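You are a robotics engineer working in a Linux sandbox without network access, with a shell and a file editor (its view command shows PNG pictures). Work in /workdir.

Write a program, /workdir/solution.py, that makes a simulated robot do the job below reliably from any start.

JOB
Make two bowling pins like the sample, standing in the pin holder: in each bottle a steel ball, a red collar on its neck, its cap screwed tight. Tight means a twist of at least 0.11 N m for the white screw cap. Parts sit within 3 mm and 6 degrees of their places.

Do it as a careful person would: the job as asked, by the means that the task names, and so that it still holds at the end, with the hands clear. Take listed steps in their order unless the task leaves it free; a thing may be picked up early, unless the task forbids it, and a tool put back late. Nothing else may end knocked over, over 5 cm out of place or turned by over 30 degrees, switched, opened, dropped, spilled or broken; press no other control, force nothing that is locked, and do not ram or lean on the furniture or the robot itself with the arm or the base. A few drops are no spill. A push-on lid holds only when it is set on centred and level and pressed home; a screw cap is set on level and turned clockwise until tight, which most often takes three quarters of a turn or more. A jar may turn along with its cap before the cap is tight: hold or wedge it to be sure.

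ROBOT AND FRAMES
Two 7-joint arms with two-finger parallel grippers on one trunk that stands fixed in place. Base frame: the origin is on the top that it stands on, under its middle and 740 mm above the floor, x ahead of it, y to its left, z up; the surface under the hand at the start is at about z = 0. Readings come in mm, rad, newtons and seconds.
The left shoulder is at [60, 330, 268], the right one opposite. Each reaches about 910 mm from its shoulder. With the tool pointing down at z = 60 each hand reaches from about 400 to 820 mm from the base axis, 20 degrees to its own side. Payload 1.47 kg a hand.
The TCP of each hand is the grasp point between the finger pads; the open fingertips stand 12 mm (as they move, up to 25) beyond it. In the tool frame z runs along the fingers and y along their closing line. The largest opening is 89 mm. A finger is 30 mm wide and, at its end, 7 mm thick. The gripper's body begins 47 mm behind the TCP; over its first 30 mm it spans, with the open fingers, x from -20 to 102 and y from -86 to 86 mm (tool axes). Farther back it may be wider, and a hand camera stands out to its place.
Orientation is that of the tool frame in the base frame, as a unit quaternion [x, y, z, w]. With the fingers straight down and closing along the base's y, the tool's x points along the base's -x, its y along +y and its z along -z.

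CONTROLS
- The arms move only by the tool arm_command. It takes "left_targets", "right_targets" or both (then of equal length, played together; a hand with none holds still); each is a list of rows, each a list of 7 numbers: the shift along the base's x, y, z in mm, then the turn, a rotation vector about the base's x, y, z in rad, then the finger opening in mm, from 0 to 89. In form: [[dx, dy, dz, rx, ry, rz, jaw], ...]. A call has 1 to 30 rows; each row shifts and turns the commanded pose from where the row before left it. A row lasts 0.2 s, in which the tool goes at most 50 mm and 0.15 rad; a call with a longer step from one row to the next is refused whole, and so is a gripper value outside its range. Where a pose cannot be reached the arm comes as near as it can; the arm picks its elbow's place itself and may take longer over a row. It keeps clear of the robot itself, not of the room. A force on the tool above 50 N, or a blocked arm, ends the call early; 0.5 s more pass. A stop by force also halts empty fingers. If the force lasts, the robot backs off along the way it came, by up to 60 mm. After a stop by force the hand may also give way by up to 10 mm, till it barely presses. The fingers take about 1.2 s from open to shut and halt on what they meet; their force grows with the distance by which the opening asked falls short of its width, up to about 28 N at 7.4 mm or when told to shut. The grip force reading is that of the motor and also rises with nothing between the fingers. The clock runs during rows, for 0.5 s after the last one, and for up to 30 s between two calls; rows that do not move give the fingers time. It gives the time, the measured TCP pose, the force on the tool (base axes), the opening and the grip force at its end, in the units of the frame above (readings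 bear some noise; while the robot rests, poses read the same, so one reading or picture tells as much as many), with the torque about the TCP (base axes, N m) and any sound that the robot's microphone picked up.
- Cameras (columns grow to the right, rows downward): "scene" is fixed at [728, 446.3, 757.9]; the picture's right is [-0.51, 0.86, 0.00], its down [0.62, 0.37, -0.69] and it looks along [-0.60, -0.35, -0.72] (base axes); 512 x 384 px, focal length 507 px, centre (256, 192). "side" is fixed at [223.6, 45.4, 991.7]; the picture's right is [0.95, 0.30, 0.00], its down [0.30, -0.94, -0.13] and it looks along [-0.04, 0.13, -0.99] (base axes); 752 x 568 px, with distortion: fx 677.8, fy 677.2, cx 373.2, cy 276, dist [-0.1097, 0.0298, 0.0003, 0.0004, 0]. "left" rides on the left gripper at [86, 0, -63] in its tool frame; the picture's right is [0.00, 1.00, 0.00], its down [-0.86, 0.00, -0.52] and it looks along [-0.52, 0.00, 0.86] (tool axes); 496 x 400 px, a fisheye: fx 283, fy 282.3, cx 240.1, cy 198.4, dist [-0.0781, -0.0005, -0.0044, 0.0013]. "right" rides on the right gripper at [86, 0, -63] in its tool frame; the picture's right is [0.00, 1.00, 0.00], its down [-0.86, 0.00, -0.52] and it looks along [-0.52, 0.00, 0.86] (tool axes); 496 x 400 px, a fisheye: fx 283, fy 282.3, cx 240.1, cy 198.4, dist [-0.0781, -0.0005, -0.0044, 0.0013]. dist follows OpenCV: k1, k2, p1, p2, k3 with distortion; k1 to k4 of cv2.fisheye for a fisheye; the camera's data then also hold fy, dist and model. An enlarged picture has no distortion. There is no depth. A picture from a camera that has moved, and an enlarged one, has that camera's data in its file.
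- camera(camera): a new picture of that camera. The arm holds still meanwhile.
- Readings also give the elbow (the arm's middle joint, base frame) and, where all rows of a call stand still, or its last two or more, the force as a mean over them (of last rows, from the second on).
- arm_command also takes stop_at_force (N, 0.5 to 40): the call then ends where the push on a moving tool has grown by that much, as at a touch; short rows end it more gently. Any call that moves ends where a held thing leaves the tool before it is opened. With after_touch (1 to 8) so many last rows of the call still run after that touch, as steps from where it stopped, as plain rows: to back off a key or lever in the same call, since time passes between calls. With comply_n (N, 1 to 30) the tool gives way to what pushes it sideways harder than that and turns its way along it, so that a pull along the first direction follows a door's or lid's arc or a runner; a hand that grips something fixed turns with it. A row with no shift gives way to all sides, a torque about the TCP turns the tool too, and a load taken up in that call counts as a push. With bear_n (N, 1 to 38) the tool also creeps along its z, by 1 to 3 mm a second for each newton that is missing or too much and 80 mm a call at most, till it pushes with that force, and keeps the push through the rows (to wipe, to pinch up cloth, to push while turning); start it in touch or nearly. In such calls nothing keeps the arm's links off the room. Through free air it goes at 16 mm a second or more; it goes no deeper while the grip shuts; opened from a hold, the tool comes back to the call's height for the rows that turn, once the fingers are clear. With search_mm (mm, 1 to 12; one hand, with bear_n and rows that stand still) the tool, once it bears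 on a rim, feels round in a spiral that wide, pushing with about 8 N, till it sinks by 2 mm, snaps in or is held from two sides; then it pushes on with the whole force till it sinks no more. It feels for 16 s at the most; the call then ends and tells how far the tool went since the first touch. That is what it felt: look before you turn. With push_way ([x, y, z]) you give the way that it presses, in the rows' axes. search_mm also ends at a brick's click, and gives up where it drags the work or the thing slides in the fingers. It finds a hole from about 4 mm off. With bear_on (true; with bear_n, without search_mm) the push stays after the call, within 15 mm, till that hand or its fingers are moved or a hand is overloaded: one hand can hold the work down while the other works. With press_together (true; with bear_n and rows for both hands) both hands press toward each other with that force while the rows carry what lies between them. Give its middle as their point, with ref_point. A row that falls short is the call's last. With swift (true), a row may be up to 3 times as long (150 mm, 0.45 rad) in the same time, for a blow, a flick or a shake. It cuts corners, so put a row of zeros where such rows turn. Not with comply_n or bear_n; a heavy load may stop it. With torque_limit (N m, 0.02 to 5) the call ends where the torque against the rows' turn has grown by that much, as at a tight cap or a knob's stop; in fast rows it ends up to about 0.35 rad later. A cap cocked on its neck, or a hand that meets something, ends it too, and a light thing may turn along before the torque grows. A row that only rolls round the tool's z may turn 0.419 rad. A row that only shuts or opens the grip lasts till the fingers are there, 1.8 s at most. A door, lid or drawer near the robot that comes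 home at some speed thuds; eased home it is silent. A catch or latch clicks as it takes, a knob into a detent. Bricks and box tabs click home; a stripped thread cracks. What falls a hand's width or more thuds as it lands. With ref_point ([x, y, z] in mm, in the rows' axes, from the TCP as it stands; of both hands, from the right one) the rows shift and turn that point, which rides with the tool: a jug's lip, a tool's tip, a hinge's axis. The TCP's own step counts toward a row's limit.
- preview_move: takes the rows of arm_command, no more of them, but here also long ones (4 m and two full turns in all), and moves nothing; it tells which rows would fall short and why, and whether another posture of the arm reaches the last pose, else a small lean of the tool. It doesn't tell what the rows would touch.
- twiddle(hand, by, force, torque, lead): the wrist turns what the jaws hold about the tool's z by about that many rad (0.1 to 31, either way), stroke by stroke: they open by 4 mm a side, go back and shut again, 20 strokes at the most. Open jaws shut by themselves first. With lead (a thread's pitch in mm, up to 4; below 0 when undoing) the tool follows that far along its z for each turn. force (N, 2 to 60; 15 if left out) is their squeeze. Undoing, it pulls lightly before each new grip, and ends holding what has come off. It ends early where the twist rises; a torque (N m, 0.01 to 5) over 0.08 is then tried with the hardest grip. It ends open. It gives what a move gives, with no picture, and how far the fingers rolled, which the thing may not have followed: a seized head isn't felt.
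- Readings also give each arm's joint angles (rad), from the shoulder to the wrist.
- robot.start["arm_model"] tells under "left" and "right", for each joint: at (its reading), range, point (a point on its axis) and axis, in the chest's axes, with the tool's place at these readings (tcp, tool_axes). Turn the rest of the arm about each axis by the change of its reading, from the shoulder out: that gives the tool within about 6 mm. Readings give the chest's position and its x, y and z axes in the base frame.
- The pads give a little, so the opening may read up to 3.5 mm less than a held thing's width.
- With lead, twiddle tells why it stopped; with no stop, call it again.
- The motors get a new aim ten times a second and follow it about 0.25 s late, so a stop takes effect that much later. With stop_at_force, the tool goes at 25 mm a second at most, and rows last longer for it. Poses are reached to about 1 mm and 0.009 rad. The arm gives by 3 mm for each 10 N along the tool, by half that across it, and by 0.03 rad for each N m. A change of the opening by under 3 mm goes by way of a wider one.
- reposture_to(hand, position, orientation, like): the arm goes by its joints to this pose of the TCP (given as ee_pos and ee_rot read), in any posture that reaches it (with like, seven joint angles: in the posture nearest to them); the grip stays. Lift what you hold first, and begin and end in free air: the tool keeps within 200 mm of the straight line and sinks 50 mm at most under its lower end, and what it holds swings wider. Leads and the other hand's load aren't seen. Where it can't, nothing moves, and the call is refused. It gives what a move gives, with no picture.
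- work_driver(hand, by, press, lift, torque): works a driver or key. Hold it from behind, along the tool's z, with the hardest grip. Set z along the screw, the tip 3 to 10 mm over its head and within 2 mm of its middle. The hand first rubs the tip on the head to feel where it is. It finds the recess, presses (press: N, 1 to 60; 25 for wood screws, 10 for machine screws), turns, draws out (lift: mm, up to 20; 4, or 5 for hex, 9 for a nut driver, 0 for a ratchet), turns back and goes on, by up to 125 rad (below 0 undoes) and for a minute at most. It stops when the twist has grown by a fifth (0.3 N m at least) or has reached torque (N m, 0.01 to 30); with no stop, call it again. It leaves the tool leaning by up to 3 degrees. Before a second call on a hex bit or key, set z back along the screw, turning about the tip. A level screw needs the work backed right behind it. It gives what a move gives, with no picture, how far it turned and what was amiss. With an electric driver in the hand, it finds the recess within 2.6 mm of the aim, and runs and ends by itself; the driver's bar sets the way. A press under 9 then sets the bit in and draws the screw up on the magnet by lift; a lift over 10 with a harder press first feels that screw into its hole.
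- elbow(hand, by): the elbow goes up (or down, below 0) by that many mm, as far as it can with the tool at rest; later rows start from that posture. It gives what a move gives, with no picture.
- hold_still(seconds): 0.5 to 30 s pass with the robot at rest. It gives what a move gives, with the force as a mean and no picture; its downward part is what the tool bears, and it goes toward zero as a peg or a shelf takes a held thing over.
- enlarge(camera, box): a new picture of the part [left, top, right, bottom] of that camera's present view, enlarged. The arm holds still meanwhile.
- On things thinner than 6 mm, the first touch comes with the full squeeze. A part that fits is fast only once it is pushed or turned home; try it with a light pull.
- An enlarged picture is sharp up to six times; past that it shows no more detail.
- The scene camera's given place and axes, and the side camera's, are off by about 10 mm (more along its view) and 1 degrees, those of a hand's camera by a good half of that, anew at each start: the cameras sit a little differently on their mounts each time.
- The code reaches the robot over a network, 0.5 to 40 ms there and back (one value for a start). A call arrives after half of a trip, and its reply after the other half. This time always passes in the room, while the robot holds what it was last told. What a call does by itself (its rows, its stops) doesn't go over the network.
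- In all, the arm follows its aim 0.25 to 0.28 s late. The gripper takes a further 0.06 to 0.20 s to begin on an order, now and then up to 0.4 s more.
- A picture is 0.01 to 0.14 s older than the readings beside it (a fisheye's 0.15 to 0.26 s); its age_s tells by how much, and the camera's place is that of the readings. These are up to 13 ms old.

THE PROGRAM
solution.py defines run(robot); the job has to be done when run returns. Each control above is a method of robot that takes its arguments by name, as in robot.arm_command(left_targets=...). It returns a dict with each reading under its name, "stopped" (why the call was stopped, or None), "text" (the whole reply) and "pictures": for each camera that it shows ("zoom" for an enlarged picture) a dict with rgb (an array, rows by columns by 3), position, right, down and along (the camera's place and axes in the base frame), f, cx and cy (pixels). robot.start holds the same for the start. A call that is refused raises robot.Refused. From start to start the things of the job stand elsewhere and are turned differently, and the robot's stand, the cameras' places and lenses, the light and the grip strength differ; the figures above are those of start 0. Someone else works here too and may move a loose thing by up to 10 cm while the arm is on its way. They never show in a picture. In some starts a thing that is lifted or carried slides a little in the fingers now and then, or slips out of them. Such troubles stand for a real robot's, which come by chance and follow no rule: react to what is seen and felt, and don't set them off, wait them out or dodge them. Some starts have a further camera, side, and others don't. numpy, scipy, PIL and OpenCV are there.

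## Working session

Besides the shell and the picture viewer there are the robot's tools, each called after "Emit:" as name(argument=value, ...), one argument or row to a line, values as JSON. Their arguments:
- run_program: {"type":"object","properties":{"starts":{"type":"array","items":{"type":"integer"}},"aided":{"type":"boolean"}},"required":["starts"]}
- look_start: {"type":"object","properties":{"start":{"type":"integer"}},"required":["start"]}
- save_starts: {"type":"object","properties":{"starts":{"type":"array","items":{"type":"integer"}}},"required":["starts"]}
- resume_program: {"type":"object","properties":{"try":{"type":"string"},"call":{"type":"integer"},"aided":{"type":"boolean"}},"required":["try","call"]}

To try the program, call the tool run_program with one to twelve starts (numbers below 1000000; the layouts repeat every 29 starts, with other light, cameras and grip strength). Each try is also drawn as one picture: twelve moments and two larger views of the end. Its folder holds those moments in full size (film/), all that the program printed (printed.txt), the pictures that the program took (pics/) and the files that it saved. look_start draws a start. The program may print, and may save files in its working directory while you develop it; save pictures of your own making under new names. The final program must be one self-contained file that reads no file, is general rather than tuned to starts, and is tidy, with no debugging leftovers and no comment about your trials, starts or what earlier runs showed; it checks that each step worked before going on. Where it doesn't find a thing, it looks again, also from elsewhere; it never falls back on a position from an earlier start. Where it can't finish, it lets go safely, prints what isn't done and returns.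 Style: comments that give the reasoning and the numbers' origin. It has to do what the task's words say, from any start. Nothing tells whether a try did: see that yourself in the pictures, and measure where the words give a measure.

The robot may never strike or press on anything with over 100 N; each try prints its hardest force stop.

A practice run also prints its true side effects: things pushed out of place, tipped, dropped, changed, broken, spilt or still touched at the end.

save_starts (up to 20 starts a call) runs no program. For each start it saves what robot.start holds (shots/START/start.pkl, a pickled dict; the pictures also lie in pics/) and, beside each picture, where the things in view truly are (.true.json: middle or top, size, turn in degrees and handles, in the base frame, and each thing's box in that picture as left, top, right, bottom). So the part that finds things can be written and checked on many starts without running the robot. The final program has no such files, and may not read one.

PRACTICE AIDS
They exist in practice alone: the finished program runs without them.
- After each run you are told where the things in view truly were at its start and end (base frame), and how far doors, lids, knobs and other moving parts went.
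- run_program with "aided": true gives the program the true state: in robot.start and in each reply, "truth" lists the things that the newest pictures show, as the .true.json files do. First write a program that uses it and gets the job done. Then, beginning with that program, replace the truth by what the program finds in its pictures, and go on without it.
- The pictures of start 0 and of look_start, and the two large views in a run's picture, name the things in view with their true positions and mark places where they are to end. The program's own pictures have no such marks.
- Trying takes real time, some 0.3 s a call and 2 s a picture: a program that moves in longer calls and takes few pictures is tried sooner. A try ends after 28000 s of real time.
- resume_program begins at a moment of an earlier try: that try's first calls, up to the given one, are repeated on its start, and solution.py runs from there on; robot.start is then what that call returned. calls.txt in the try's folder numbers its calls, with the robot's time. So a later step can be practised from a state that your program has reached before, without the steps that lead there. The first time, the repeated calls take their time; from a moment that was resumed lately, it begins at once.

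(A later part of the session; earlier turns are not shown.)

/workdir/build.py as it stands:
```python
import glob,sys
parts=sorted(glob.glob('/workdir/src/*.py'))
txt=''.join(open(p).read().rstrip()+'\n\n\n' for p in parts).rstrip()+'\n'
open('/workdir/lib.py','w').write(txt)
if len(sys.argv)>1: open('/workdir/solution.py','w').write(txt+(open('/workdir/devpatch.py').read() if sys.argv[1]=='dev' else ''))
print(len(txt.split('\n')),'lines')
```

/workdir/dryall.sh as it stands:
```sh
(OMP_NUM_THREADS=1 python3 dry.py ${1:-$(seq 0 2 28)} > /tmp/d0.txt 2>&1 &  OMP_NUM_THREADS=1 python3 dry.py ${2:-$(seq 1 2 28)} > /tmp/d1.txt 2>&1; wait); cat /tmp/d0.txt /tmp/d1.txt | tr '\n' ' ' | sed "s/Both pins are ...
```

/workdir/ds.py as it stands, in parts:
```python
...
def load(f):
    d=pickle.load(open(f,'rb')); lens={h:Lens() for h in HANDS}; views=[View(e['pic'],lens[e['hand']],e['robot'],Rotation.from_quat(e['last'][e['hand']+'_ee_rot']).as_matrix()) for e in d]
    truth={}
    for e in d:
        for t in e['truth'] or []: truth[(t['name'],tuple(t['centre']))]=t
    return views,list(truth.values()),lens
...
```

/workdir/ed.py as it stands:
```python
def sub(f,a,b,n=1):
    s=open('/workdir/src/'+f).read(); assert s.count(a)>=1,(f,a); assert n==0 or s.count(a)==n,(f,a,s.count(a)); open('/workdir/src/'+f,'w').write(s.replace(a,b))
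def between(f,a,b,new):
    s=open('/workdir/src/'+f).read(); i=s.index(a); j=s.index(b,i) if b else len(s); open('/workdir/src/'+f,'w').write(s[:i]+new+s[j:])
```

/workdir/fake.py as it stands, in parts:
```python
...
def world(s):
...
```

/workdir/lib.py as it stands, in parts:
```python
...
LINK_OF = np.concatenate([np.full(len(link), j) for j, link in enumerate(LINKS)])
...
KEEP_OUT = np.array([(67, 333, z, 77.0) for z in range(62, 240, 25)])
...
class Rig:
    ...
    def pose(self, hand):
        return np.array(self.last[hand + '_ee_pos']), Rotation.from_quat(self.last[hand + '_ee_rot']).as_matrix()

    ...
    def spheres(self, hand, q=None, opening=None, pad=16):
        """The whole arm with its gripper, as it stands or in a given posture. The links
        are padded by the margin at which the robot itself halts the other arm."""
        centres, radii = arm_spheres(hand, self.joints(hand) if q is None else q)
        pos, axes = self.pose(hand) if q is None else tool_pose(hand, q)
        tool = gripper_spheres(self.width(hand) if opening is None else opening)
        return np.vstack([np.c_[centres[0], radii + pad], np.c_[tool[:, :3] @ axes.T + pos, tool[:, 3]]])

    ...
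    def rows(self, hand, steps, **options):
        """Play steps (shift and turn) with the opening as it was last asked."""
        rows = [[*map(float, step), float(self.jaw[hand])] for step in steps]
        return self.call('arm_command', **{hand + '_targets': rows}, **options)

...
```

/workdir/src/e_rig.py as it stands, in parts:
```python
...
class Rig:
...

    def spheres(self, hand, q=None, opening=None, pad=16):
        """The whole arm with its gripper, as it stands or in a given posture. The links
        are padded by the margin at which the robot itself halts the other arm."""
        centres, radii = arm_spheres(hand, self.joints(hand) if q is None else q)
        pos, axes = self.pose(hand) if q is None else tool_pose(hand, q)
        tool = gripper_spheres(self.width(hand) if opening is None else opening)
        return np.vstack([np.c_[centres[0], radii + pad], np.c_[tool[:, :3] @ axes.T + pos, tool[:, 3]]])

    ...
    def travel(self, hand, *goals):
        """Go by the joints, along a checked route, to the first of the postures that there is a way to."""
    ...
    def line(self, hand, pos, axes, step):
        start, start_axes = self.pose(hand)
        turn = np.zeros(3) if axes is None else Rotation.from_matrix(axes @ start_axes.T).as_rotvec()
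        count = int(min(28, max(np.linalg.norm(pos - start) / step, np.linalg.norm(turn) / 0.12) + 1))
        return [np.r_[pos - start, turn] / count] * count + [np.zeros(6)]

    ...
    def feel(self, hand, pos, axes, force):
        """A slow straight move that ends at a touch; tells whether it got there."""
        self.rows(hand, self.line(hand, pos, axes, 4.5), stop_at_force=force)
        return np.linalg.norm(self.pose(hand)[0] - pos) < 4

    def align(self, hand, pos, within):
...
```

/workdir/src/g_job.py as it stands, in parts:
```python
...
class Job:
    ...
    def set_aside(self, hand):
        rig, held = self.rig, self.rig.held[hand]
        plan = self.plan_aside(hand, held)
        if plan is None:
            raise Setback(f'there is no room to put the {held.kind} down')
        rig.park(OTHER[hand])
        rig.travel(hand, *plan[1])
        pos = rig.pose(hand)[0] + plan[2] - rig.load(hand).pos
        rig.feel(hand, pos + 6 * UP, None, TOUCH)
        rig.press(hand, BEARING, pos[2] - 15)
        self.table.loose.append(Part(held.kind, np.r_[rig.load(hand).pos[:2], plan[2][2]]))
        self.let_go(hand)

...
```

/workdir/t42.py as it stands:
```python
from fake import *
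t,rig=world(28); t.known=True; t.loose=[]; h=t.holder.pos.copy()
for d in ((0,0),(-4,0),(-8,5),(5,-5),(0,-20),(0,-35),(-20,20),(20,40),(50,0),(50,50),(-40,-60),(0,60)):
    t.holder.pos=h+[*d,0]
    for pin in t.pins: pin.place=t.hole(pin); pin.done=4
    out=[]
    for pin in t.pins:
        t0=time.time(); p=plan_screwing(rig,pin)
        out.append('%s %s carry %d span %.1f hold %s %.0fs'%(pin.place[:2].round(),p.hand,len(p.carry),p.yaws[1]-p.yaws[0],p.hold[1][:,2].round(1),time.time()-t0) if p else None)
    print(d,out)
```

```bash
cd /workdir && python3 - <<'E'
from ds import *
for d in sorted(glob.glob('/workdir/runs/0[34][689,0]*')):
    if not os.path.exists(d+'/readings.pkl'): continue
    R=pickle.load(open(d+'/readings.pkl','rb'))
    for a,b in zip(R,R[1:]):
        if b['name']=='arm_command' and b['args'].get('stop_at_force') and not b['stopped']:
            h='left' if 'left_targets' in b['args'] else 'right'; rows=np.array(b['args'][h+'_targets'])
            e=np.array(a[h+'_ee_pos'])+rows[:,:3].sum(0)-b[h+'_ee_pos']
            if np.linalg.norm(e)>3.5: print(d[-12:],b['n'],h[0],b['args']['stop_at_force'],'shift',rows[:,:3].sum(0).round(),'turn %.2f'%np.linalg.norm(rows[:,3:6].sum(0)),'err',e.round(1),np.round(b[h+'_ee_pos']),[l[:90] for l in b['text'].split('\n') if not l.startswith(('left_','right_','chest','t:')) and 'allow' not in l])
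E
```

```text
/030_start12 145 l 15 shift [ 1.  0. 14.] turn 0.00 err [0.5 0.2 7.8] [116. 412.  36.] ['left hand out of reach, approached as far as the arm can: row 3 (row 3: the arm would meet']
/036_start11 105 l 15 shift [-0. -0. 13.] turn 0.00 err [-0.2 -0.4 10. ] [159. 375.  36.] ['left hand out of reach, approached as far as the arm can: row 2 (row 2: the arm would meet']
s/036_start6 232 l 6.0 shift [ -1. -15. -47.] turn 0.00 err [2.7 1.4 2.2] [300. 368.  32.] []
s/036_start6 355 r 15 shift [ 0. -0. 60.] turn 0.00 err [ 0.2 -0.1 60.1] [219. 154. 166.] ['right hand out of reach, approached as far as the arm can: row 1 (row 1: the arm would mee']
/038_start77 224 r 6.0 shift [-1. -1. -7.] turn 0.01 err [-1.2 -0.9 -7.2] [217. 264. 160.] ['right hand out of reach, approached as far as the arm can: row 1 (row 1: the arm would mee']
/038_start77 238 r 6.0 shift [ -1.  -0. -10.] turn 0.01 err [-1.4 -0.1 -9.5] [218. 264. 162.] ['right hand out of reach, approached as far as the arm can: row 1 (row 1: the arm would mee']
/038_start77 239 r 6.0 shift [  1.  -4. -10.] turn 0.01 err [ 0.9 -4.2 -9.5] [218. 264. 162.] ['right hand out of reach, approached as far as the arm can: row 1 (row 1: the arm would mee']
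/038_start77 252 r 6.0 shift [-0.  1. -9.] turn 0.01 err [-0.3  1.  -9.1] [217. 263. 162.] ['right hand out of reach, approached as far as the arm can: row 2 (row 2: the arm would mee']
/038_start77 253 r 6.0 shift [ 2. -3. -9.] turn 0.01 err [ 2.  -3.1 -9.1] [217. 263. 162.] ['right hand out of reach, approached as far as the arm can: row 1 (row 1: the arm would mee']
/038_start77 254 r 6.0 shift [  7. -12. -12.] turn 0.32 err [-0.6 -2.5 -3. ] [225. 254. 153.] []
/038_start77 266 r 6.0 shift [-0.  1. -8.] turn 0.01 err [-0.1  1.1 -7.5] [216. 263. 160.] ['right hand out of reach, approached as far as the arm can: row 1 (row 1: the arm would mee']
/038_start77 267 r 6.0 shift [ 2. -3. -8.] turn 0.01 err [ 2.3 -3.  -7.5] [216. 263. 160.] ['right hand out of reach, approached as far as the arm can: row 1 (row 1: the arm would mee']
/038_start77 277 r 6.0 shift [ 0.  0. -7.] turn 0.02 err [ 0.3  0.2 -6.9] [216. 264. 160.] ['right hand out of reach, approached as far as the arm can: row 1 (row 1: the arm would mee']
/038_start77 278 r 6.0 shift [ 3. -4. -7.] turn 0.02 err [ 2.7 -3.9 -6.9] [216. 264. 160.] ['right hand out of reach, approached as far as the arm can: row 1 (row 1: the arm would mee']
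/038_start81 333 r 15 shift [ 56. -15.  13.] turn 0.00 err [21.3 -3.3  5.6] [374. 177. 106.] ['right hand out of reach, approached as far as the arm can: row 10 (row 10: the arm is stre']
/038_start82 284 l 6.0 shift [-53.  -1. -10.] turn 0.00 err [3.6 0.9 0. ] [227. 151.  60.] []
/039_start41 126 l 15 shift [-0. -1. 14.] turn 0.00 err [-0.2 -0.7  8. ] [118. 414.  36.] ['left hand out of reach, approached as far as the arm can: row 4 (row 4: the arm would meet']
040_start107 323 r 15 shift [59.  0. 13.] turn 0.00 err [34.3  0.3  8. ] [317. 154. 103.] ['right hand out of reach, approached as far as the arm can: row 7 (row 7: the arm is stretc']
040_start108 54 r 6.0 shift [  1.  -1. -68.] turn 0.01 err [-2.8  2.6  0.5] [373. 184.  82.] []
040_start112 320 r 15 shift [59. -0. 13.] turn 0.00 err [33.6  1.5  8. ] [318. 154. 103.] ['right hand out of reach, approached as far as the arm can: row 7 (row 7: the arm is stretc']
/040_start88 316 r 15 shift [ 57. -15.  13.] turn 0.00 err [20.7 -2.2  5.9] [372. 176. 106.] ['right hand out of reach, approached as far as the arm can: row 10 (row 10: the arm is stre']
/040_start90 347 r 15 shift [59. -0. 13.] turn 0.00 err [25.4 -1.1  6.7] [321. 153. 105.] ['right hand out of reach, approached as far as the arm can: row 9 (row 9: the arm is stretc']
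/040_start95 176 r 6.0 shift [  2.  -1. -48.] turn 0.01 err [-3.6  1.5 -0.1] [136. 190.  31.] []
/040_start95 226 r 6.0 shift [-44.  14.  -9.] turn 0.00 err [-3.1 -2.2 -2.1] [286. 118.  62.] []
/040_start95 254 l 6.0 shift [-45. -12. -10.] turn 0.00 err [-2.5  0.4 -2.6] [283. 122.  62.] []
/040_start98 102 l 15 shift [-0.  0. 13.] turn 0.00 err [-0.2  0.2  8.8] [160. 375.  38.] ['left hand out of reach, approached as far as the arm can: row 2 (row 2: the arm would meet']
```

```bash
cd /workdir && sed -n '/#215 /,/#285 /p' runs/038_start77/log.txt | grep -v "  fit" | cut -c1-150 | sed 's/F \[.*q7//' | head -48; python3 - <<'E'
from fake import *
R=pickle.load(open('runs/038_start77/readings.pkl','rb')); r=[x for x in R if x['n']==238][0]
print([l for l in r['text'].split('\n') if 'meet' in l]); print(r['left_joint angles'],r['right_joint angles'])
t,rig=world(19); rig.last=r; t.known=True; t.loose=[]
L=rig.spheres('left',pad=0); Rr=rig.spheres('right',pad=0)
D=cdist(L[:,:3],Rr[:,:3])-L[:,3:]-Rr[:,3]; i,j=np.unravel_index(D.argmin(),D.shape); print(D.min(),L[i],LINK_OF[i],Rr[j],j-len(LINK_OF), LINK_OF[j] if j<len(LINK_OF) else 'tool')
D=cdist(KEEP_OUT[:,:3],Rr[:,:3])-77-Rr[:,3]; print(D.min(), Rr[np.unravel_index(D.argmin(),D.shape)[1]])
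print(rig.pose('right'))
E
```

```text
 548  334 #215       arm r 4  [351.2, 308.1, 120.5]  2.059  
 548  334 #215 fit_in right pin1:3
 552  336 #216       rep r 0  [222.6, 252.0, 184.4]  2.347  
 555  336 #217 hook right pin1:3 
 558  338 #218       arm r 4  [216.0, 262.5, 163.8]  2.457  
 560  340 #219       arm r 2  [216.7, 264.6, 159.4]  2.353  
 562  341 #220       arm r 2  [216.8, 264.5, 159.6]  2.353  
 564  342 #221       arm r 2  [216.8, 264.5, 159.6]  2.353  
 565  342 #222       arm r 2  [216.8, 264.5, 159.6]  2.353  
 567  344 #223       arm r 2  [216.8, 264.5, 159.6]  2.353  
 568  344 #224       arm r 3 {'stop_at_force': 6.0} [216.8, 264.5, 159.6]  2.353  ['right hand out of reach, a
 571  345 #225       arm r 3 {'stop_at_force': 6.0} [217.8, 258.7, 154.3]  2.328  
 576  347 #226       arm r 4 {'stop_at_force': 6.0} [223.6, 250.5, 152.3]  2.211  
 579  348 #227       arm r 3 {'stop_at_force': 6.0} [222.5, 254.6, 152.5]  2.213 stopped in row 3 (right hand):
 586  350 #228       arm r 8 {'bear_n': 4.0} [222.7, 255.1, 152.4]  2.213  
 590  352 #229       arm r 9 {'stop_at_force': 15} [222.1, 255.7, 181.4]  2.225  
 592  353 #230       arm r 2  [221.5, 250.9, 184.5]  2.224  
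 595  353 #231 hook right pin1:3 
 598  356 #232       arm r 4  [217.4, 263.1, 162.4]  2.34  
 599  356 #233       arm r 2  [217.8, 263.9, 162.2]  2.34  
 601  357 #234       arm r 2  [217.8, 263.8, 162.1]  2.34  
 602  358 #235       arm r 2  [217.8, 263.8, 162.1]  2.34  
 604  359 #236       arm r 2  [217.8, 263.8, 162.1]  2.34  
 606  360 #237       arm r 2  [217.8, 263.8, 162.1]  2.34  
 607  361 #238       arm r 4 {'stop_at_force': 6.0} [217.8, 263.8, 162.1]  2.34  ['right hand out of reach, 
 608  362 #239       arm r 4 {'stop_at_force': 6.0} [217.8, 263.8, 162.1]  2.34  ['right hand out of reach, a
 613  364 #240       arm r 6 {'stop_at_force': 6.0} [223.7, 250.4, 152.3]  2.225  
 616  365 #241       arm r 3 {'stop_at_force': 6.0} [223.5, 254.6, 152.6]  2.22 stopped in row 3 (right hand
 622  367 #242       arm r 8 {'bear_n': 4.0} [223.2, 255.3, 152.4]  2.218  
 627  369 #243       arm r 9 {'stop_at_force': 15} [224.2, 254.3, 182.1]  2.229  
 628  370 #244       arm r 2  [222.3, 252.0, 184.3]  2.236  
 632  370 #245 hook right pin1:3 
 635  372 #246       arm r 4  [217.2, 263.2, 164.1]  2.344  
 636  373 #247       arm r 2  [217.0, 263.1, 163.1]  2.346  ['right hand out of reach, approached as far a
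 637  374 #248       arm r 2  [217.0, 263.1, 161.8]  2.346  ['right hand out of reach, approached as far as 
 639  375 #249       arm r 2  [217.0, 263.1, 161.9]  2.346  
 640  376 #250       arm r 2  [217.0, 263.1, 161.9]  2.346  
 642  377 #251       arm r 2  [217.0, 263.1, 161.9]  2.346  
 643  378 #252       arm r 4 {'stop_at_force': 6.0} [217.0, 263.1, 161.9]  2.346  ['right hand out of reach, 
 644  378 #253       arm r 4 {'stop_at_force': 6.0} [217.0, 263.1, 161.9]  2.346  ['right hand out of reac
 649  380 #254       arm r 6 {'stop_at_force': 6.0} [224.6, 253.7, 152.7]  2.232  
 653  381 #255       arm r 3 {'stop_at_force': 6.0} [224.2, 254.1, 152.3]  2.236 stopped in row 3 (right han
 659  383 #256       arm r 8 {'bear_n': 4.0} [224.4, 254.4, 152.2]  2.234  
 663  386 #257       arm r 9 {'stop_at_force': 15} [223.5, 254.1, 182.1]  2.246  
 665  387 #258       arm r 2  [222.6, 251.9, 184.0]  2.239  
 668  387 #259 hook right pin1:3 
 671  389 #260       arm r 4  [216.3, 263.6, 164.0]  2.356  
 672  390 #261       arm r 2  [216.3, 263.5, 162.8]  2.356  
['right hand out of reach, approached as far as the arm can: row 1 (row 1: the arm would meet the other arm; short by 4.0 mm and 0.0 rad)']
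[-2.709, 0.052, 2.011, 1.902, 0.0, 1.248, -2.243] [1.616, 0.843, -0.408, 1.035, 0.068, 1.541, 2.34]
25.699036340854974 [ 54.81 332.4  377.85  46.  ] 1 [159.5  298.86 402.69  41.  ] -4 5
16.38665826125802 [182.07 325.57 241.32  22.  ]
(array([217.8, 263.8, 162.1]), array([[ 0.47, -0.87,  0.16],
       [-0.82, -0.5 , -0.28],
       [ 0.32, -0.  , -0.95]]))
```

```bash
cd /workdir && cat > t48.py <<'E'
from fake import *
t,rig=world(19); ok={}; bad=[]; n=len(LINK_OF)
own=lambda j: LINK_OF[j] if j<n else 6
for d in sorted(glob.glob('/workdir/runs/0[34][016890]*')):
    if not os.path.exists(d+'/readings.pkl'): continue
    for r in pickle.load(open(d+'/readings.pkl','rb')):
        if r['name']!='arm_command': continue
        rig.last=r; L=rig.spheres('left',pad=0); Rr=rig.spheres('right',pad=0)
        D=cdist(L[:,:3],Rr[:,:3])-L[:,3:]-Rr[:,3]; i,j=np.unravel_index(D.argmin(),D.shape); key=(int(own(i)),int(own(j)))
        if 'meet the other' in r['text']: bad.append((d[-11:],key,round(D.min())))
        elif D.min()<45: ok.setdefault(key,[]).append((round(D.min()),d[-11:]))
print(sorted(set(bad)))
for k,v in sorted(ok.items()): print(k,sorted(set(v))[:7])
E
python3 t48.py
```

```text
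[('/036_start6', (0, 6), 21), ('038_start77', (1, 5), 23), ('038_start77', (1, 5), 24), ('038_start77', (1, 5), 25), ('038_start77', (1, 5), 26)]
(0, 5) [(35, '038_start82'), (38, '038_start82')]
(0, 6) [(17, '038_start86'), (19, '039_start57'), (21, '036_start13'), (22, '036_start13'), (22, '038_start77'), (23, '036_start11'), (23, '036_start13')]
(1, 5) [(23, '038_start77'), (24, '038_start77'), (25, '038_start77'), (26, '038_start77'), (31, '040_start98'), (33, '040_start98'), (34, '040_start98')]
(1, 6) [(35, '/031_start6'), (44, '039_start57')]
(6, 6) [(-4, '/031_start5'), (-4, '031_start20'), (-3, '/031_start5'), (-3, '030_start12'), (-3, '031_start20'), (-2, '/031_start1'), (-2, '/031_start4')]
```

```bash
cd /workdir && cat > /tmp/e.py <<'E'
from ed import *
sub('e_rig.py',"opening=None, pad=16","opening=None, pad=22")
sub('e_rig.py','''        self.rows(hand, self.line(hand, pos, axes, 4.5), stop_at_force=force)
        return np.linalg.norm(self.pose(hand)[0] - pos) < 4
''','''        stopped = self.rows(hand, self.line(hand, pos, axes, 4.5), stop_at_force=force)['stopped']
        return np.linalg.norm(self.pose(hand)[0] - pos) < (4 if stopped else 7)
''')
sub('g_job.py','''        rig.travel(hand, *plan[1])
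        above = rig.pose(hand)
''','''        rig.travel(hand, *np.roll(plan[1], -pin.setbacks, axis=0))  # after a setback, from another side
        above = rig.pose(hand)
''')
E
PYTHONPATH=. python3 /tmp/e.py && python3 build.py dev && bash dryall.sh "11 12 13 14" "19 28 16 3" && python3 t42.py | cut -c1-160
```

```text
1796 lines
11: ok 62+188 26s 12: ok 56+196 24s 13: ok 53+187 20s 14: ok 48+191 22s 19: ok 54+185 27s 28: ok 53+195 29s 16: ok 48+191 20s 3: ok 47+183 21s 
(0, 0) ['[220. 267.] right carry 0 span 2.2 hold [-0.9 -0.3 -0.2] 1s', '[220. 353.] right carry 3 span 2.2 hold [-0.9 -0.3 -0.2] 2s']
(-4, 0) ['[216. 267.] right carry 0 span 2.2 hold [-0.9 -0.3 -0.2] 1s', '[216. 353.] right carry 3 span 2.2 hold [-0.9 -0.3 -0.2] 1s']
(-8, 5) ['[212. 272.] right carry 0 span 2.2 hold [-0.9 -0.3 -0.2] 1s', '[212. 358.] right carry 3 span 2.2 hold [-0.  -1.  -0.2] 2s']
(5, -5) ['[225. 262.] left carry 0 span 2.2 hold [-0.9  0.3 -0.2] 1s', '[225. 348.] right carry 3 span 2.2 hold [-0.9  0.3 -0.2] 2s']
(0, -20) ['[220. 247.] left carry 0 span 2.2 hold [-0.8  0.5 -0.2] 1s', '[220. 333.] right carry 0 span 2.2 hold [-0.8 -0.5 -0.2] 1s']
(0, -35) ['[220. 232.] right carry 0 span 2.2 hold [-0.8  0.5 -0.2] 1s', '[220. 318.] right carry 0 span 2.2 hold [-0.8 -0.5 -0.2] 1s']
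(-20, 20) ['[200. 287.] left carry 0 span 1.8 hold [-0.9  0.3 -0.2] 1s', '[200. 373.] right carry 3 span 2.0 hold [-0.5 -0.8 -0.2] 2s']
(20, 40) ['[240. 307.] right carry 0 span 2.2 hold [-0.8  0.5 -0.2] 1s', '[240. 393.] right carry 3 span 2.2 hold [-0.5 -0.8 -0.2] 2s']
(50, 0) ['[270. 267.] left carry 0 span 2.2 hold [-0.8  0.5 -0.2] 1s', '[270. 353.] right carry 3 span 2.2 hold [-0.7 -0.7 -0.2] 2s']
(50, 50) ['[270. 317.] right carry 0 span 2.2 hold [-0.7  0.7 -0.2] 2s', None]
(-40, -60) ['[180. 207.] right carry 0 span 2.2 hold [-1.   0.  -0.2] 1s', '[180. 293.] right carry 3 span 2.2 hold [-0.7 -0.7 -0.2] 2s']
(0, 60) ['[220. 327.] right carry 0 span 2.2 hold [-0.9 -0.3 -0.2] 1s', '[220. 413.] right carry 3 span 2.2 hold [-0.5 -0.8 -0.2] 2s']
```

Emit:
run_program(
  starts=[128,129,130,135,144,120,122,125,126,131,132,133],
  aided=true,
)

```text
start 128: the program ran to its end; ended at 203 s after 132 calls; force stops 1, the hardest at 52 N; side effects: pin weight1 is still touched; picture: runs/041_start128/film.png
truly, at the start (base frame, mm): empty white bottle middle [117.0, 111.0, 56.0], turned -165.0 degrees; steel ball middle [225.0, 475.0, 14.0], turned 85.0 degrees; red collar middle [31.0, 464.0, 5.0], turned -146.0 degrees; empty white bottle middle [84.0, 216.0, 56.0], turned -154.0 degrees; steel ball middle [258.0, 584.0, 8.0], turned 2.0 degrees; red collar middle [113.0, 407.0, 5.0], turned -95.0 degrees; white screw cap middle [379.0, 388.0, 10.0], turned 10.0 degrees; white screw cap middle [326.0, 239.0, 16.0], turned 13.0 degrees; folded t-shirt middle [39.0, 700.0, 31.0], turned 91.0 degrees; folded t-shirt middle [40.0, 708.0, 10.0], turned 89.0 degrees; green long-sleeved shirt middle [269.0, -101.0, 26.0]; red t-shirt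 middle [298.0, 730.0, 22.0]; pin work board middle [260.0, 310.0, 73.0], turned 90.0 degrees; pin holder middle [220.0, 310.0, 15.0], turned 90.0 degrees
truly, at the end (base frame, mm): empty white bottle middle [221.0, 267.0, 68.0], turned -168.0 degrees; steel ball middle [219.0, 266.0, 165.0], turned 56.0 degrees; red collar middle [31.0, 464.0, 5.0], turned -146.0 degrees; empty white bottle middle [221.0, 353.0, 68.0], turned -140.0 degrees; steel ball middle [258.0, 584.0, 8.0], turned 2.0 degrees; red collar middle [113.0, 407.0, 5.0], turned -95.0 degrees; white screw cap middle [379.0, 388.0, 10.0], turned 10.0 degrees; white screw cap middle [326.0, 239.0, 16.0], turned 13.0 degrees; pin work board middle [260.0, 310.0, 73.0], turned 90.0 degrees; pin holder middle [220.0, 310.0, 15.0], turned 90.0 degrees; green long-sleeved shirt middle [269.0, -101.0, 26.0]
Setback: the ball would not go into its place
Setback: there is no room to put the ball down
Setback: there is no room to put the ball down
Setback: there is no room to put the ball down
Setback: there is no room to put the ball down
Setback: there is no room to put the ball down
Setback: there is no room to put the ball down
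Setback: there is no room to put the ball down
Setback: there is no room to put the ball down
Setback: there is no room to put the ball down
Not done for one pin: put the ball in, put the collar in, put the cap in, tighten the cap
Not done for one pin: put the ball in, put the collar in, put the cap in, tighten the cap

start 129: the program ran to its end; ended at 621 s after 369 calls; force stops 0; side effects: none; picture: runs/041_start129/film.png
truly, at the start (base frame, mm): empty white bottle middle [125.0, 244.0, 56.0], turned -2.0 degrees; steel ball middle [180.0, 396.0, 14.0], turned -6.0 degrees; red collar middle [325.0, 261.0, 11.0], turned -86.0 degrees; empty white bottle middle [405.0, 236.0, 56.0], turned -67.0 degrees; steel ball middle [265.0, 391.0, 14.0], turned 143.0 degrees; red collar middle [300.0, 492.0, 5.0], turned 9.0 degrees; white screw cap middle [307.0, -15.0, 16.0], turned 66.0 degrees; white screw cap middle [108.0, 56.0, 10.0], turned -124.0 degrees; pin work board middle [260.0, 210.0, 73.0], turned 90.0 degrees; red t-shirt middle [298.0, 630.0, 22.0]; pin holder middle [220.0, 210.0, 15.0], turned 90.0 degrees; green long-sleeved shirt middle [269.0, -201.0, 26.0]
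truly, at the end (base frame, mm): empty white bottle middle [220.0, 254.0, 68.0], turned 71.0 degrees; steel ball middle [220.0, 254.0, 24.0], turned 40.0 degrees; red collar middle [223.0, 168.0, 101.0], turned -24.0 degrees; empty white bottle middle [222.0, 168.0, 68.0], turned -86.0 degrees; steel ball middle [222.0, 168.0, 24.0], turned 141.0 degrees; red collar middle [221.0, 254.0, 101.0], turned -65.0 degrees; white screw cap middle [222.0, 168.0, 118.0], turned -78.0 degrees; white screw cap middle [220.0, 254.0, 118.0], turned 95.0 degrees; red t-shirt middle [298.0, 630.0, 22.0]; green long-sleeved shirt middle [269.0, -201.0, 26.0]
Setback: the collar slipped out of the right hand
Both pins are made.

start 130: the program ran to its end; ended at 547 s after 325 calls; force stops 0; side effects: none; picture: runs/041_start130/film.png
truly, at the start (base frame, mm): empty white bottle middle [374.0, 332.0, 62.0], turned -148.0 degrees; steel ball middle [159.0, 452.0, 8.0], turned -56.0 degrees; red collar middle [275.0, 536.0, 5.0], turned -40.0 degrees; empty white bottle middle [135.0, 155.0, 56.0], turned -85.0 degrees; steel ball middle [165.0, 497.0, 8.0], turned -79.0 degrees; red collar middle [449.0, 358.0, 5.0], turned -78.0 degrees; white screw cap middle [400.0, 187.0, 16.0], turned -103.0 degrees; white screw cap middle [399.0, 249.0, 16.0], turned -141.0 degrees; folded t-shirt middle [89.0, 650.0, 31.0], turned 91.0 degrees; folded t-shirt middle [90.0, 658.0, 10.0], turned 89.0 degrees; green long-sleeved shirt middle [319.0, -151.0, 26.0]; red t-shirt middle [348.0, 680.0, 22.0]; pin work board middle [310.0, 260.0, 73.0], turned 90.0 degrees; pin holder middle [270.0, 260.0, 15.0], turned 90.0 degrees
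truly, at the end (base frame, mm): empty white bottle middle [269.0, 302.0, 68.0], turned -176.0 degrees; steel ball middle [270.0, 215.0, 24.0], turned 164.0 degrees; red collar middle [268.0, 301.0, 101.0], turned -133.0 degrees; empty white bottle middle [270.0, 215.0, 68.0], turned -95.0 degrees; steel ball middle [269.0, 302.0, 24.0], turned 171.0 degrees; red collar middle [270.0, 214.0, 101.0], turned -101.0 degrees; white screw cap middle [270.0, 215.0, 118.0], turned 116.0 degrees; white screw cap middle [269.0, 302.0, 118.0], turned 44.0 degrees; red t-shirt middle [348.0, 680.0, 22.0]; green long-sleeved shirt middle [319.0, -151.0, 26.0]; folded t-shirt middle [89.0, 650.0, 31.0], turned 91.0 degrees; folded t-shirt middle [90.0, 658.0, 10.0], turned 89.0 degrees
Both pins are made.

start 135: the program ran to its end; ended at 549 s after 329 calls; force stops 0; side effects: none; picture: runs/041_start135/film.png
truly, at the start (base frame, mm): empty white bottle middle [341.0, 136.0, 62.0], turned 26.0 degrees; steel ball middle [132.0, 44.0, 8.0], turned 49.0 degrees; red collar middle [110.0, 234.0, 5.0], turned -30.0 degrees; empty white bottle middle [392.0, 253.0, 56.0], turned -177.0 degrees; steel ball middle [381.0, 73.0, 8.0], turned -82.0 degrees; red collar middle [372.0, 375.0, 9.0], turned 160.0 degrees; white screw cap middle [352.0, 309.0, 16.0], turned 164.0 degrees; white screw cap middle [286.0, 270.0, 16.0], turned -91.0 degrees; red t-shirt middle [298.0, 630.0, 22.0]; pin work board middle [260.0, 210.0, 73.0], turned 90.0 degrees; folded t-shirt middle [39.0, 600.0, 31.0], turned 91.0 degrees; green long-sleeved shirt middle [269.0, -201.0, 26.0]; pin holder middle [220.0, 210.0, 15.0], turned 90.0 degrees; folded t-shirt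 middle [40.0, 608.0, 10.0], turned 89.0 degrees
truly, at the end (base frame, mm): empty white bottle middle [223.0, 168.0, 68.0], turned 24.0 degrees; steel ball middle [223.0, 168.0, 24.0], turned -166.0 degrees; red collar middle [224.0, 168.0, 101.0], turned -68.0 degrees; empty white bottle middle [222.0, 254.0, 68.0], turned -150.0 degrees; steel ball middle [222.0, 254.0, 24.0], turned -33.0 degrees; red collar middle [222.0, 254.0, 101.0], turned -157.0 degrees; white screw cap middle [222.0, 254.0, 118.0], turned 74.0 degrees; white screw cap middle [223.0, 168.0, 118.0], turned 112.0 degrees; red t-shirt middle [298.0, 630.0, 22.0]; green long-sleeved shirt middle [269.0, -201.0, 26.0]
Both pins are made.

start 144: the program ran to its end; ended at 832 s after 554 calls; force stops 0; side effects: none; picture: runs/041_start144/film.png
truly, at the start (base frame, mm): empty white bottle middle [380.0, 169.0, 56.0], turned -90.0 degrees; steel ball middle [388.0, 404.0, 8.0], turned -44.0 degrees; red collar middle [358.0, 485.0, 11.0], turned 124.0 degrees; empty white bottle middle [250.0, 103.0, 62.0], turned 64.0 degrees; steel ball middle [113.0, 192.0, 8.0], turned -90.0 degrees; red collar middle [314.0, 332.0, 11.0], turned 34.0 degrees; white screw cap middle [397.0, 580.0, 10.0], turned -77.0 degrees; white screw cap middle [74.0, 452.0, 10.0], turned 146.0 degrees; green long-sleeved shirt middle [269.0, -101.0, 26.0]; red t-shirt middle [298.0, 730.0, 22.0]; pin work board middle [260.0, 310.0, 73.0], turned 90.0 degrees; pin holder middle [220.0, 310.0, 15.0], turned 90.0 degrees
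truly, at the end (base frame, mm): empty white bottle middle [220.0, 355.0, 68.0], turned -138.0 degrees; steel ball middle [220.0, 355.0, 24.0], turned -75.0 degrees; red collar middle [320.0, 133.0, 11.0], turned 138.0 degrees; empty white bottle middle [220.0, 269.0, 68.0], turned 65.0 degrees; steel ball middle [220.0, 269.0, 24.0], turned -76.0 degrees; red collar middle [220.0, 269.0, 101.0], turned 132.0 degrees; white screw cap middle [397.0, 580.0, 10.0], turned -77.0 degrees; white screw cap middle [220.0, 269.0, 118.0], turned 174.0 degrees; red t-shirt middle [298.0, 730.0, 22.0]; green long-sleeved shirt middle [269.0, -101.0, 26.0]
Setback: the collar slipped out of the right hand
Setback: no free way for the left arm
Setback: no free way for the left arm
Setback: no free way for the left arm
Setback: no free way for the left arm
Not done for one pin: put the collar in, put the cap in, tighten the cap

start 120: the program ran to its end; ended at 537 s after 320 calls; force stops 0; side effects: none; picture: runs/041_start120/film.png
truly, at the start (base frame, mm): empty white bottle middle [457.0, 204.0, 56.0], turned 149.0 degrees; steel ball middle [201.0, 239.0, 8.0], turned 22.0 degrees; red collar middle [120.0, 233.0, 5.0], turned 141.0 degrees; empty white bottle middle [403.0, -5.0, 62.0], turned 33.0 degrees; steel ball middle [181.0, 121.0, 8.0], turned 163.0 degrees; red collar middle [390.0, 385.0, 11.0], turned 20.0 degrees; white screw cap middle [307.0, -56.0, 16.0], turned -141.0 degrees; white screw cap middle [282.0, 420.0, 13.0], turned -163.0 degrees; red t-shirt middle [348.0, 580.0, 22.0]; pin work board middle [310.0, 160.0, 73.0], turned 90.0 degrees; pin holder middle [270.0, 160.0, 15.0], turned 90.0 degrees; green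 long-sleeved shirt middle [319.0, -251.0, 26.0]; folded t-shirt middle [89.0, 550.0, 31.0], turned 91.0 degrees; folded t-shirt middle [90.0, 558.0, 10.0], turned 89.0 degrees
truly, at the end (base frame, mm): empty white bottle middle [273.0, 203.0, 68.0], turned 161.0 degrees; steel ball middle [273.0, 203.0, 24.0], turned 37.0 degrees; red collar middle [274.0, 118.0, 101.0], turned -108.0 degrees; empty white bottle middle [273.0, 118.0, 68.0], turned 32.0 degrees; steel ball middle [273.0, 118.0, 24.0], turned 21.0 degrees; red collar middle [272.0, 202.0, 101.0], turned -21.0 degrees; white screw cap middle [273.0, 118.0, 118.0], turned 73.0 degrees; white screw cap middle [273.0, 203.0, 118.0], turned -5.0 degrees; red t-shirt middle [348.0, 580.0, 22.0]; green long-sleeved shirt middle [319.0, -251.0, 26.0]; folded t-shirt middle [89.0, 550.0, 31.0], turned 91.0 degrees; folded t-shirt middle [90.0, 558.0, 10.0], turned 89.0 degrees
Both pins are made.

start 122: the program ran to its end; ended at 224 s after 144 calls; force stops 0; side effects: pin weight1 is still touched; picture: runs/041_start122/film.png
truly, at the start (base frame, mm): empty white bottle middle [252.0, -44.0, 62.0], turned 141.0 degrees; steel ball middle [296.0, 133.0, 14.0], turned 142.0 degrees; red collar middle [374.0, 256.0, 8.0], turned -143.0 degrees; empty white bottle middle [335.0, 38.0, 62.0], turned 155.0 degrees; steel ball middle [114.0, 13.0, 8.0], turned -159.0 degrees; red collar middle [87.0, 60.0, 5.0], turned 5.0 degrees; white screw cap middle [409.0, 155.0, 10.0], turned -32.0 degrees; white screw cap middle [303.0, 364.0, 15.0], turned -130.0 degrees; pin work board middle [260.0, 110.0, 73.0], turned 90.0 degrees; pin holder middle [220.0, 110.0, 15.0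], turned 90.0 degrees; green long-sleeved shirt middle [269.0, -301.0, 26.0]; red t-shirt middle [298.0, 530.0, 22.0]
truly, at the end (base frame, mm): empty white bottle middle [221.0, 67.0, 68.0], turned -99.0 degrees; steel ball middle [221.0, 153.0, 168.0], turned 165.0 degrees; red collar middle [374.0, 256.0, 8.0], turned -143.0 degrees; empty white bottle middle [220.0, 154.0, 68.0], turned -176.0 degrees; steel ball middle [221.0, 67.0, 24.0], turned 4.0 degrees; red collar middle [87.0, 60.0, 5.0], turned 5.0 degrees; white screw cap middle [409.0, 155.0, 10.0], turned -32.0 degrees; white screw cap middle [303.0, 365.0, 15.0], turned -130.0 degrees; pin holder middle [220.0, 110.0, 15.0], turned 90.0 degrees; pin work board middle [260.0, 110.0, 73.0], turned 90.0 degrees; red t-shirt middle [298.0, 530.0, 22.0]; folded t-shirt middle [39.0, 500.0, 31.0], turned 91.0 degrees; folded t-shirt middle [39.0, 508.0, 10.0], turned 89.0 degrees
Setback: the ball would not go into its place
Setback: there is no room to put the ball down
Setback: there is no room to put the ball down
Setback: there is no room to put the ball down
Setback: there is no room to put the ball down
Setback: there is no room to put the ball down
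Setback: there is no room to put the ball down
Setback: there is no room to put the ball down
Setback: there is no room to put the ball down
Setback: there is no room to put the ball down
Not done for one pin: put the collar in, put the cap in, tighten the cap
Not done for one pin: put the ball in, put the collar in, put the cap in, tighten the cap

start 125: the program ran to its end; ended at 548 s after 339 calls; force stops 0; side effects: none; picture: runs/041_start125/film.png
truly, at the start (base frame, mm): empty white bottle middle [417.0, 217.0, 56.0], turned 63.0 degrees; steel ball middle [126.0, 29.0, 8.0], turned -29.0 degrees; red collar middle [363.0, 137.0, 10.0], turned -146.0 degrees; empty white bottle middle [101.0, 173.0, 56.0], turned 66.0 degrees; steel ball middle [273.0, -39.0, 14.0], turned -163.0 degrees; red collar middle [355.0, 367.0, 11.0], turned 130.0 degrees; white screw cap middle [355.0, -49.0, 16.0], turned -5.0 degrees; white screw cap middle [283.0, 43.0, 16.0], turned 148.0 degrees; pin work board middle [260.0, 160.0, 73.0], turned 90.0 degrees; green long-sleeved shirt middle [269.0, -251.0, 26.0]; pin holder middle [220.0, 160.0, 15.0], turned 90.0 degrees
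truly, at the end (base frame, mm): empty white bottle middle [221.0, 205.0, 68.0], turned 52.0 degrees; steel ball middle [221.0, 205.0, 24.0], turned 62.0 degrees; red collar middle [219.0, 119.0, 101.0], turned -88.0 degrees; empty white bottle middle [220.0, 119.0, 68.0], turned 72.0 degrees; steel ball middle [220.0, 119.0, 24.0], turned -154.0 degrees; red collar middle [221.0, 205.0, 101.0], turned 52.0 degrees; white screw cap middle [220.0, 119.0, 118.0], turned 178.0 degrees; white screw cap middle [221.0, 205.0, 118.0], turned -1.0 degrees; red t-shirt middle [298.0, 580.0, 22.0]; green long-sleeved shirt middle [269.0, -251.0, 26.0]
Both pins are made.

start 126: the program ran to its end; ended at 603 s after 359 calls; force stops 0; side effects: none; picture: runs/041_start126/film.png
truly, at the start (base frame, mm): empty white bottle middle [363.0, 123.0, 62.0], turned -108.0 degrees; steel ball middle [287.0, 403.0, 14.0], turned -167.0 degrees; red collar middle [466.0, 296.0, 5.0], turned -169.0 degrees; empty white bottle middle [431.0, 53.0, 56.0], turned 81.0 degrees; steel ball middle [349.0, 284.0, 26.0], turned -65.0 degrees; red collar middle [139.0, 135.0, 5.0], turned -175.0 degrees; white screw cap middle [229.0, 371.0, 16.0], turned 18.0 degrees; white screw cap middle [414.0, 192.0, 15.0], turned 70.0 degrees; red t-shirt middle [348.0, 580.0, 22.0]; pin work board middle [310.0, 160.0, 73.0], turned 90.0 degrees; pin holder middle [270.0, 160.0, 15.0], turned 90.0 degrees; folded t-shirt middle [89.0, 550.0, 31.0], turned 91.0 degrees; folded t-shirt middle [89.0, 558.0, 10.0], turned 89.0 degrees; green long-sleeved shirt middle [319.0, -251.0, 26.0]
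truly, at the end (base frame, mm): empty white bottle middle [270.0, 204.0, 68.0], turned -78.0 degrees; steel ball middle [270.0, 204.0, 24.0], turned 157.0 degrees; red collar middle [270.0, 204.0, 101.0], turned 176.0 degrees; empty white bottle middle [271.0, 118.0, 68.0], turned 93.0 degrees; steel ball middle [271.0, 118.0, 24.0], turned 141.0 degrees; red collar middle [272.0, 118.0, 101.0], turned -159.0 degrees; white screw cap middle [270.0, 204.0, 118.0], turned 115.0 degrees; white screw cap middle [271.0, 118.0, 118.0], turned -133.0 degrees; red t-shirt middle [348.0, 580.0, 22.0]; green long-sleeved shirt middle [319.0, -251.0, 26.0]; folded t-shirt middle [89.0, 550.0, 31.0], turned 91.0 degrees; folded t-shirt middle [89.0, 558.0, 10.0], turned 89.0 degrees
Setback: the right hand did not get hold of the collar
Both pins are made.

start 131: the program ran to its end; ended at 606 s after 351 calls; force stops 0; side effects: none; picture: runs/041_start131/film.png
truly, at the start (base frame, mm): empty white bottle middle [106.0, 67.0, 56.0], turned 92.0 degrees; steel ball middle [389.0, 32.0, 8.0], turned 152.0 degrees; red collar middle [30.0, 232.0, 5.0], turned 56.0 degrees; empty white bottle middle [103.0, 137.0, 56.0], turned -86.0 degrees; steel ball middle [299.0, 120.0, 14.0], turned -171.0 degrees; red collar middle [234.0, 285.0, 11.0], turned 110.0 degrees; white screw cap middle [350.0, 119.0, 16.0], turned -129.0 degrees; white screw cap middle [320.0, -84.0, 16.0], turned -123.0 degrees; red t-shirt middle [298.0, 530.0, 22.0]; pin work board middle [260.0, 110.0, 73.0], turned 90.0 degrees; pin holder middle [220.0, 110.0, 15.0], turned 90.0 degrees; folded t-shirt middle [39.0, 500.0, 31.0], turned 91.0 degrees; folded t-shirt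 middle [40.0, 508.0, 10.0], turned 89.0 degrees
truly, at the end (base frame, mm): empty white bottle middle [221.0, 66.0, 68.0], turned 117.0 degrees; steel ball middle [221.0, 66.0, 24.0], turned 72.0 degrees; red collar middle [218.0, 153.0, 101.0], turned 134.0 degrees; empty white bottle middle [219.0, 153.0, 68.0], turned -94.0 degrees; steel ball middle [219.0, 153.0, 24.0], turned 166.0 degrees; red collar middle [220.0, 66.0, 101.0], turned 81.0 degrees; white screw cap middle [219.0, 153.0, 118.0], turned 59.0 degrees; white screw cap middle [221.0, 66.0, 118.0], turned 62.0 degrees; red t-shirt middle [298.0, 530.0, 22.0]; green long-sleeved shirt middle [269.0, -301.0, 26.0]
Setback: no hand can get at the collar
Both pins are made.

start 132: the program ran to its end; ended at 588 s after 348 calls; force stops 0; side effects: none; picture: runs/041_start132/film.png
truly, at the start (base frame, mm): empty white bottle middle [404.0, 86.0, 62.0], turned 154.0 degrees; steel ball middle [408.0, 297.0, 14.0], turned -27.0 degrees; red collar middle [377.0, 206.0, 11.0], turned 5.0 degrees; empty white bottle middle [466.0, 263.0, 56.0], turned 118.0 degrees; steel ball middle [455.0, 149.0, 8.0], turned -122.0 degrees; red collar middle [204.0, 331.0, 10.0], turned -82.0 degrees; white screw cap middle [408.0, 382.0, 16.0], turned 48.0 degrees; white screw cap middle [303.0, 68.0, 16.0], turned -28.0 degrees; red t-shirt middle [348.0, 630.0, 22.0]; pin work board middle [310.0, 210.0, 73.0], turned 90.0 degrees; pin holder middle [270.0, 210.0, 15.0], turned 90.0 degrees; green long-sleeved shirt middle [319.0, -201.0, 26.0]; folded t-shirt middle [89.0, 600.0, 31.0], turned 91.0 degrees; folded t-shirt middle [89.0, 608.0, 10.0], turned 89.0 degrees
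truly, at the end (base frame, mm): empty white bottle middle [272.0, 168.0, 68.0], turned 153.0 degrees; steel ball middle [271.0, 255.0, 24.0], turned -54.0 degrees; red collar middle [271.0, 167.0, 101.0], turned -19.0 degrees; empty white bottle middle [271.0, 255.0, 68.0], turned 113.0 degrees; steel ball middle [272.0, 168.0, 24.0], turned -149.0 degrees; red collar middle [271.0, 256.0, 101.0], turned -76.0 degrees; white screw cap middle [271.0, 255.0, 118.0], turned 176.0 degrees; white screw cap middle [272.0, 168.0, 118.0], turned -171.0 degrees; red t-shirt middle [348.0, 630.0, 22.0]; green long-sleeved shirt middle [319.0, -201.0, 26.0]; folded t-shirt middle [89.0, 600.0, 31.0], turned 91.0 degrees; folded t-shirt middle [89.0, 608.0, 10.0], turned 89.0 degrees
Setback: the right hand did not get hold of the cap
Both pins are made.

start 133: the program ran to its end; ended at 238 s after 140 calls; force stops 0; side effects: none; picture: runs/041_start133/film.png
truly, at the start (base frame, mm): empty white bottle middle [324.0, 66.0, 62.0], turned 96.0 degrees; steel ball middle [266.0, -24.0, 14.0], turned 33.0 degrees; red collar middle [80.0, 196.0, 5.0], turned 126.0 degrees; empty white bottle middle [90.0, 14.0, 56.0], turned -37.0 degrees; steel ball middle [411.0, 69.0, 8.0], turned -140.0 degrees; red collar middle [208.0, 399.0, 11.0], turned 166.0 degrees; white screw cap middle [405.0, 117.0, 10.0], turned -138.0 degrees; white screw cap middle [344.0, 370.0, 16.0], turned 54.0 degrees; red t-shirt middle [298.0, 580.0, 22.0]; pin work board middle [260.0, 160.0, 73.0], turned 90.0 degrees; pin holder middle [220.0, 160.0, 15.0], turned 90.0 degrees
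truly, at the end (base frame, mm): empty white bottle middle [324.0, 66.0, 62.0], turned 96.0 degrees; steel ball middle [266.0, -24.0, 14.0], turned 33.0 degrees; red collar middle [80.0, 196.0, 5.0], turned 126.0 degrees; empty white bottle middle [90.0, 14.0, 56.0], turned -37.0 degrees; steel ball middle [411.0, 69.0, 8.0], turned -140.0 degrees; red collar middle [208.0, 399.0, 11.0], turned 166.0 degrees; white screw cap middle [405.0, 117.0, 10.0], turned -138.0 degrees; white screw cap middle [344.0, 370.0, 16.0], turned 54.0 degrees; red t-shirt middle [298.0, 580.0, 22.0]; green long-sleeved shirt middle [269.0, -251.0, 26.0]
Setback: the work board and the holder were not found
Setback: the work board and the holder were not found
Setback: the work board and the holder were not found
Setback: the work board and the holder were not found
Setback: the work board and the holder were not found
Setback: the work board and the holder were not found
Not done for one pin: put the bottle in, put the ball in, put the collar in, put the cap in, tighten the cap
Not done for one pin: put the bottle in, put the ball in, put the collar in, put the cap in, tighten the cap
```

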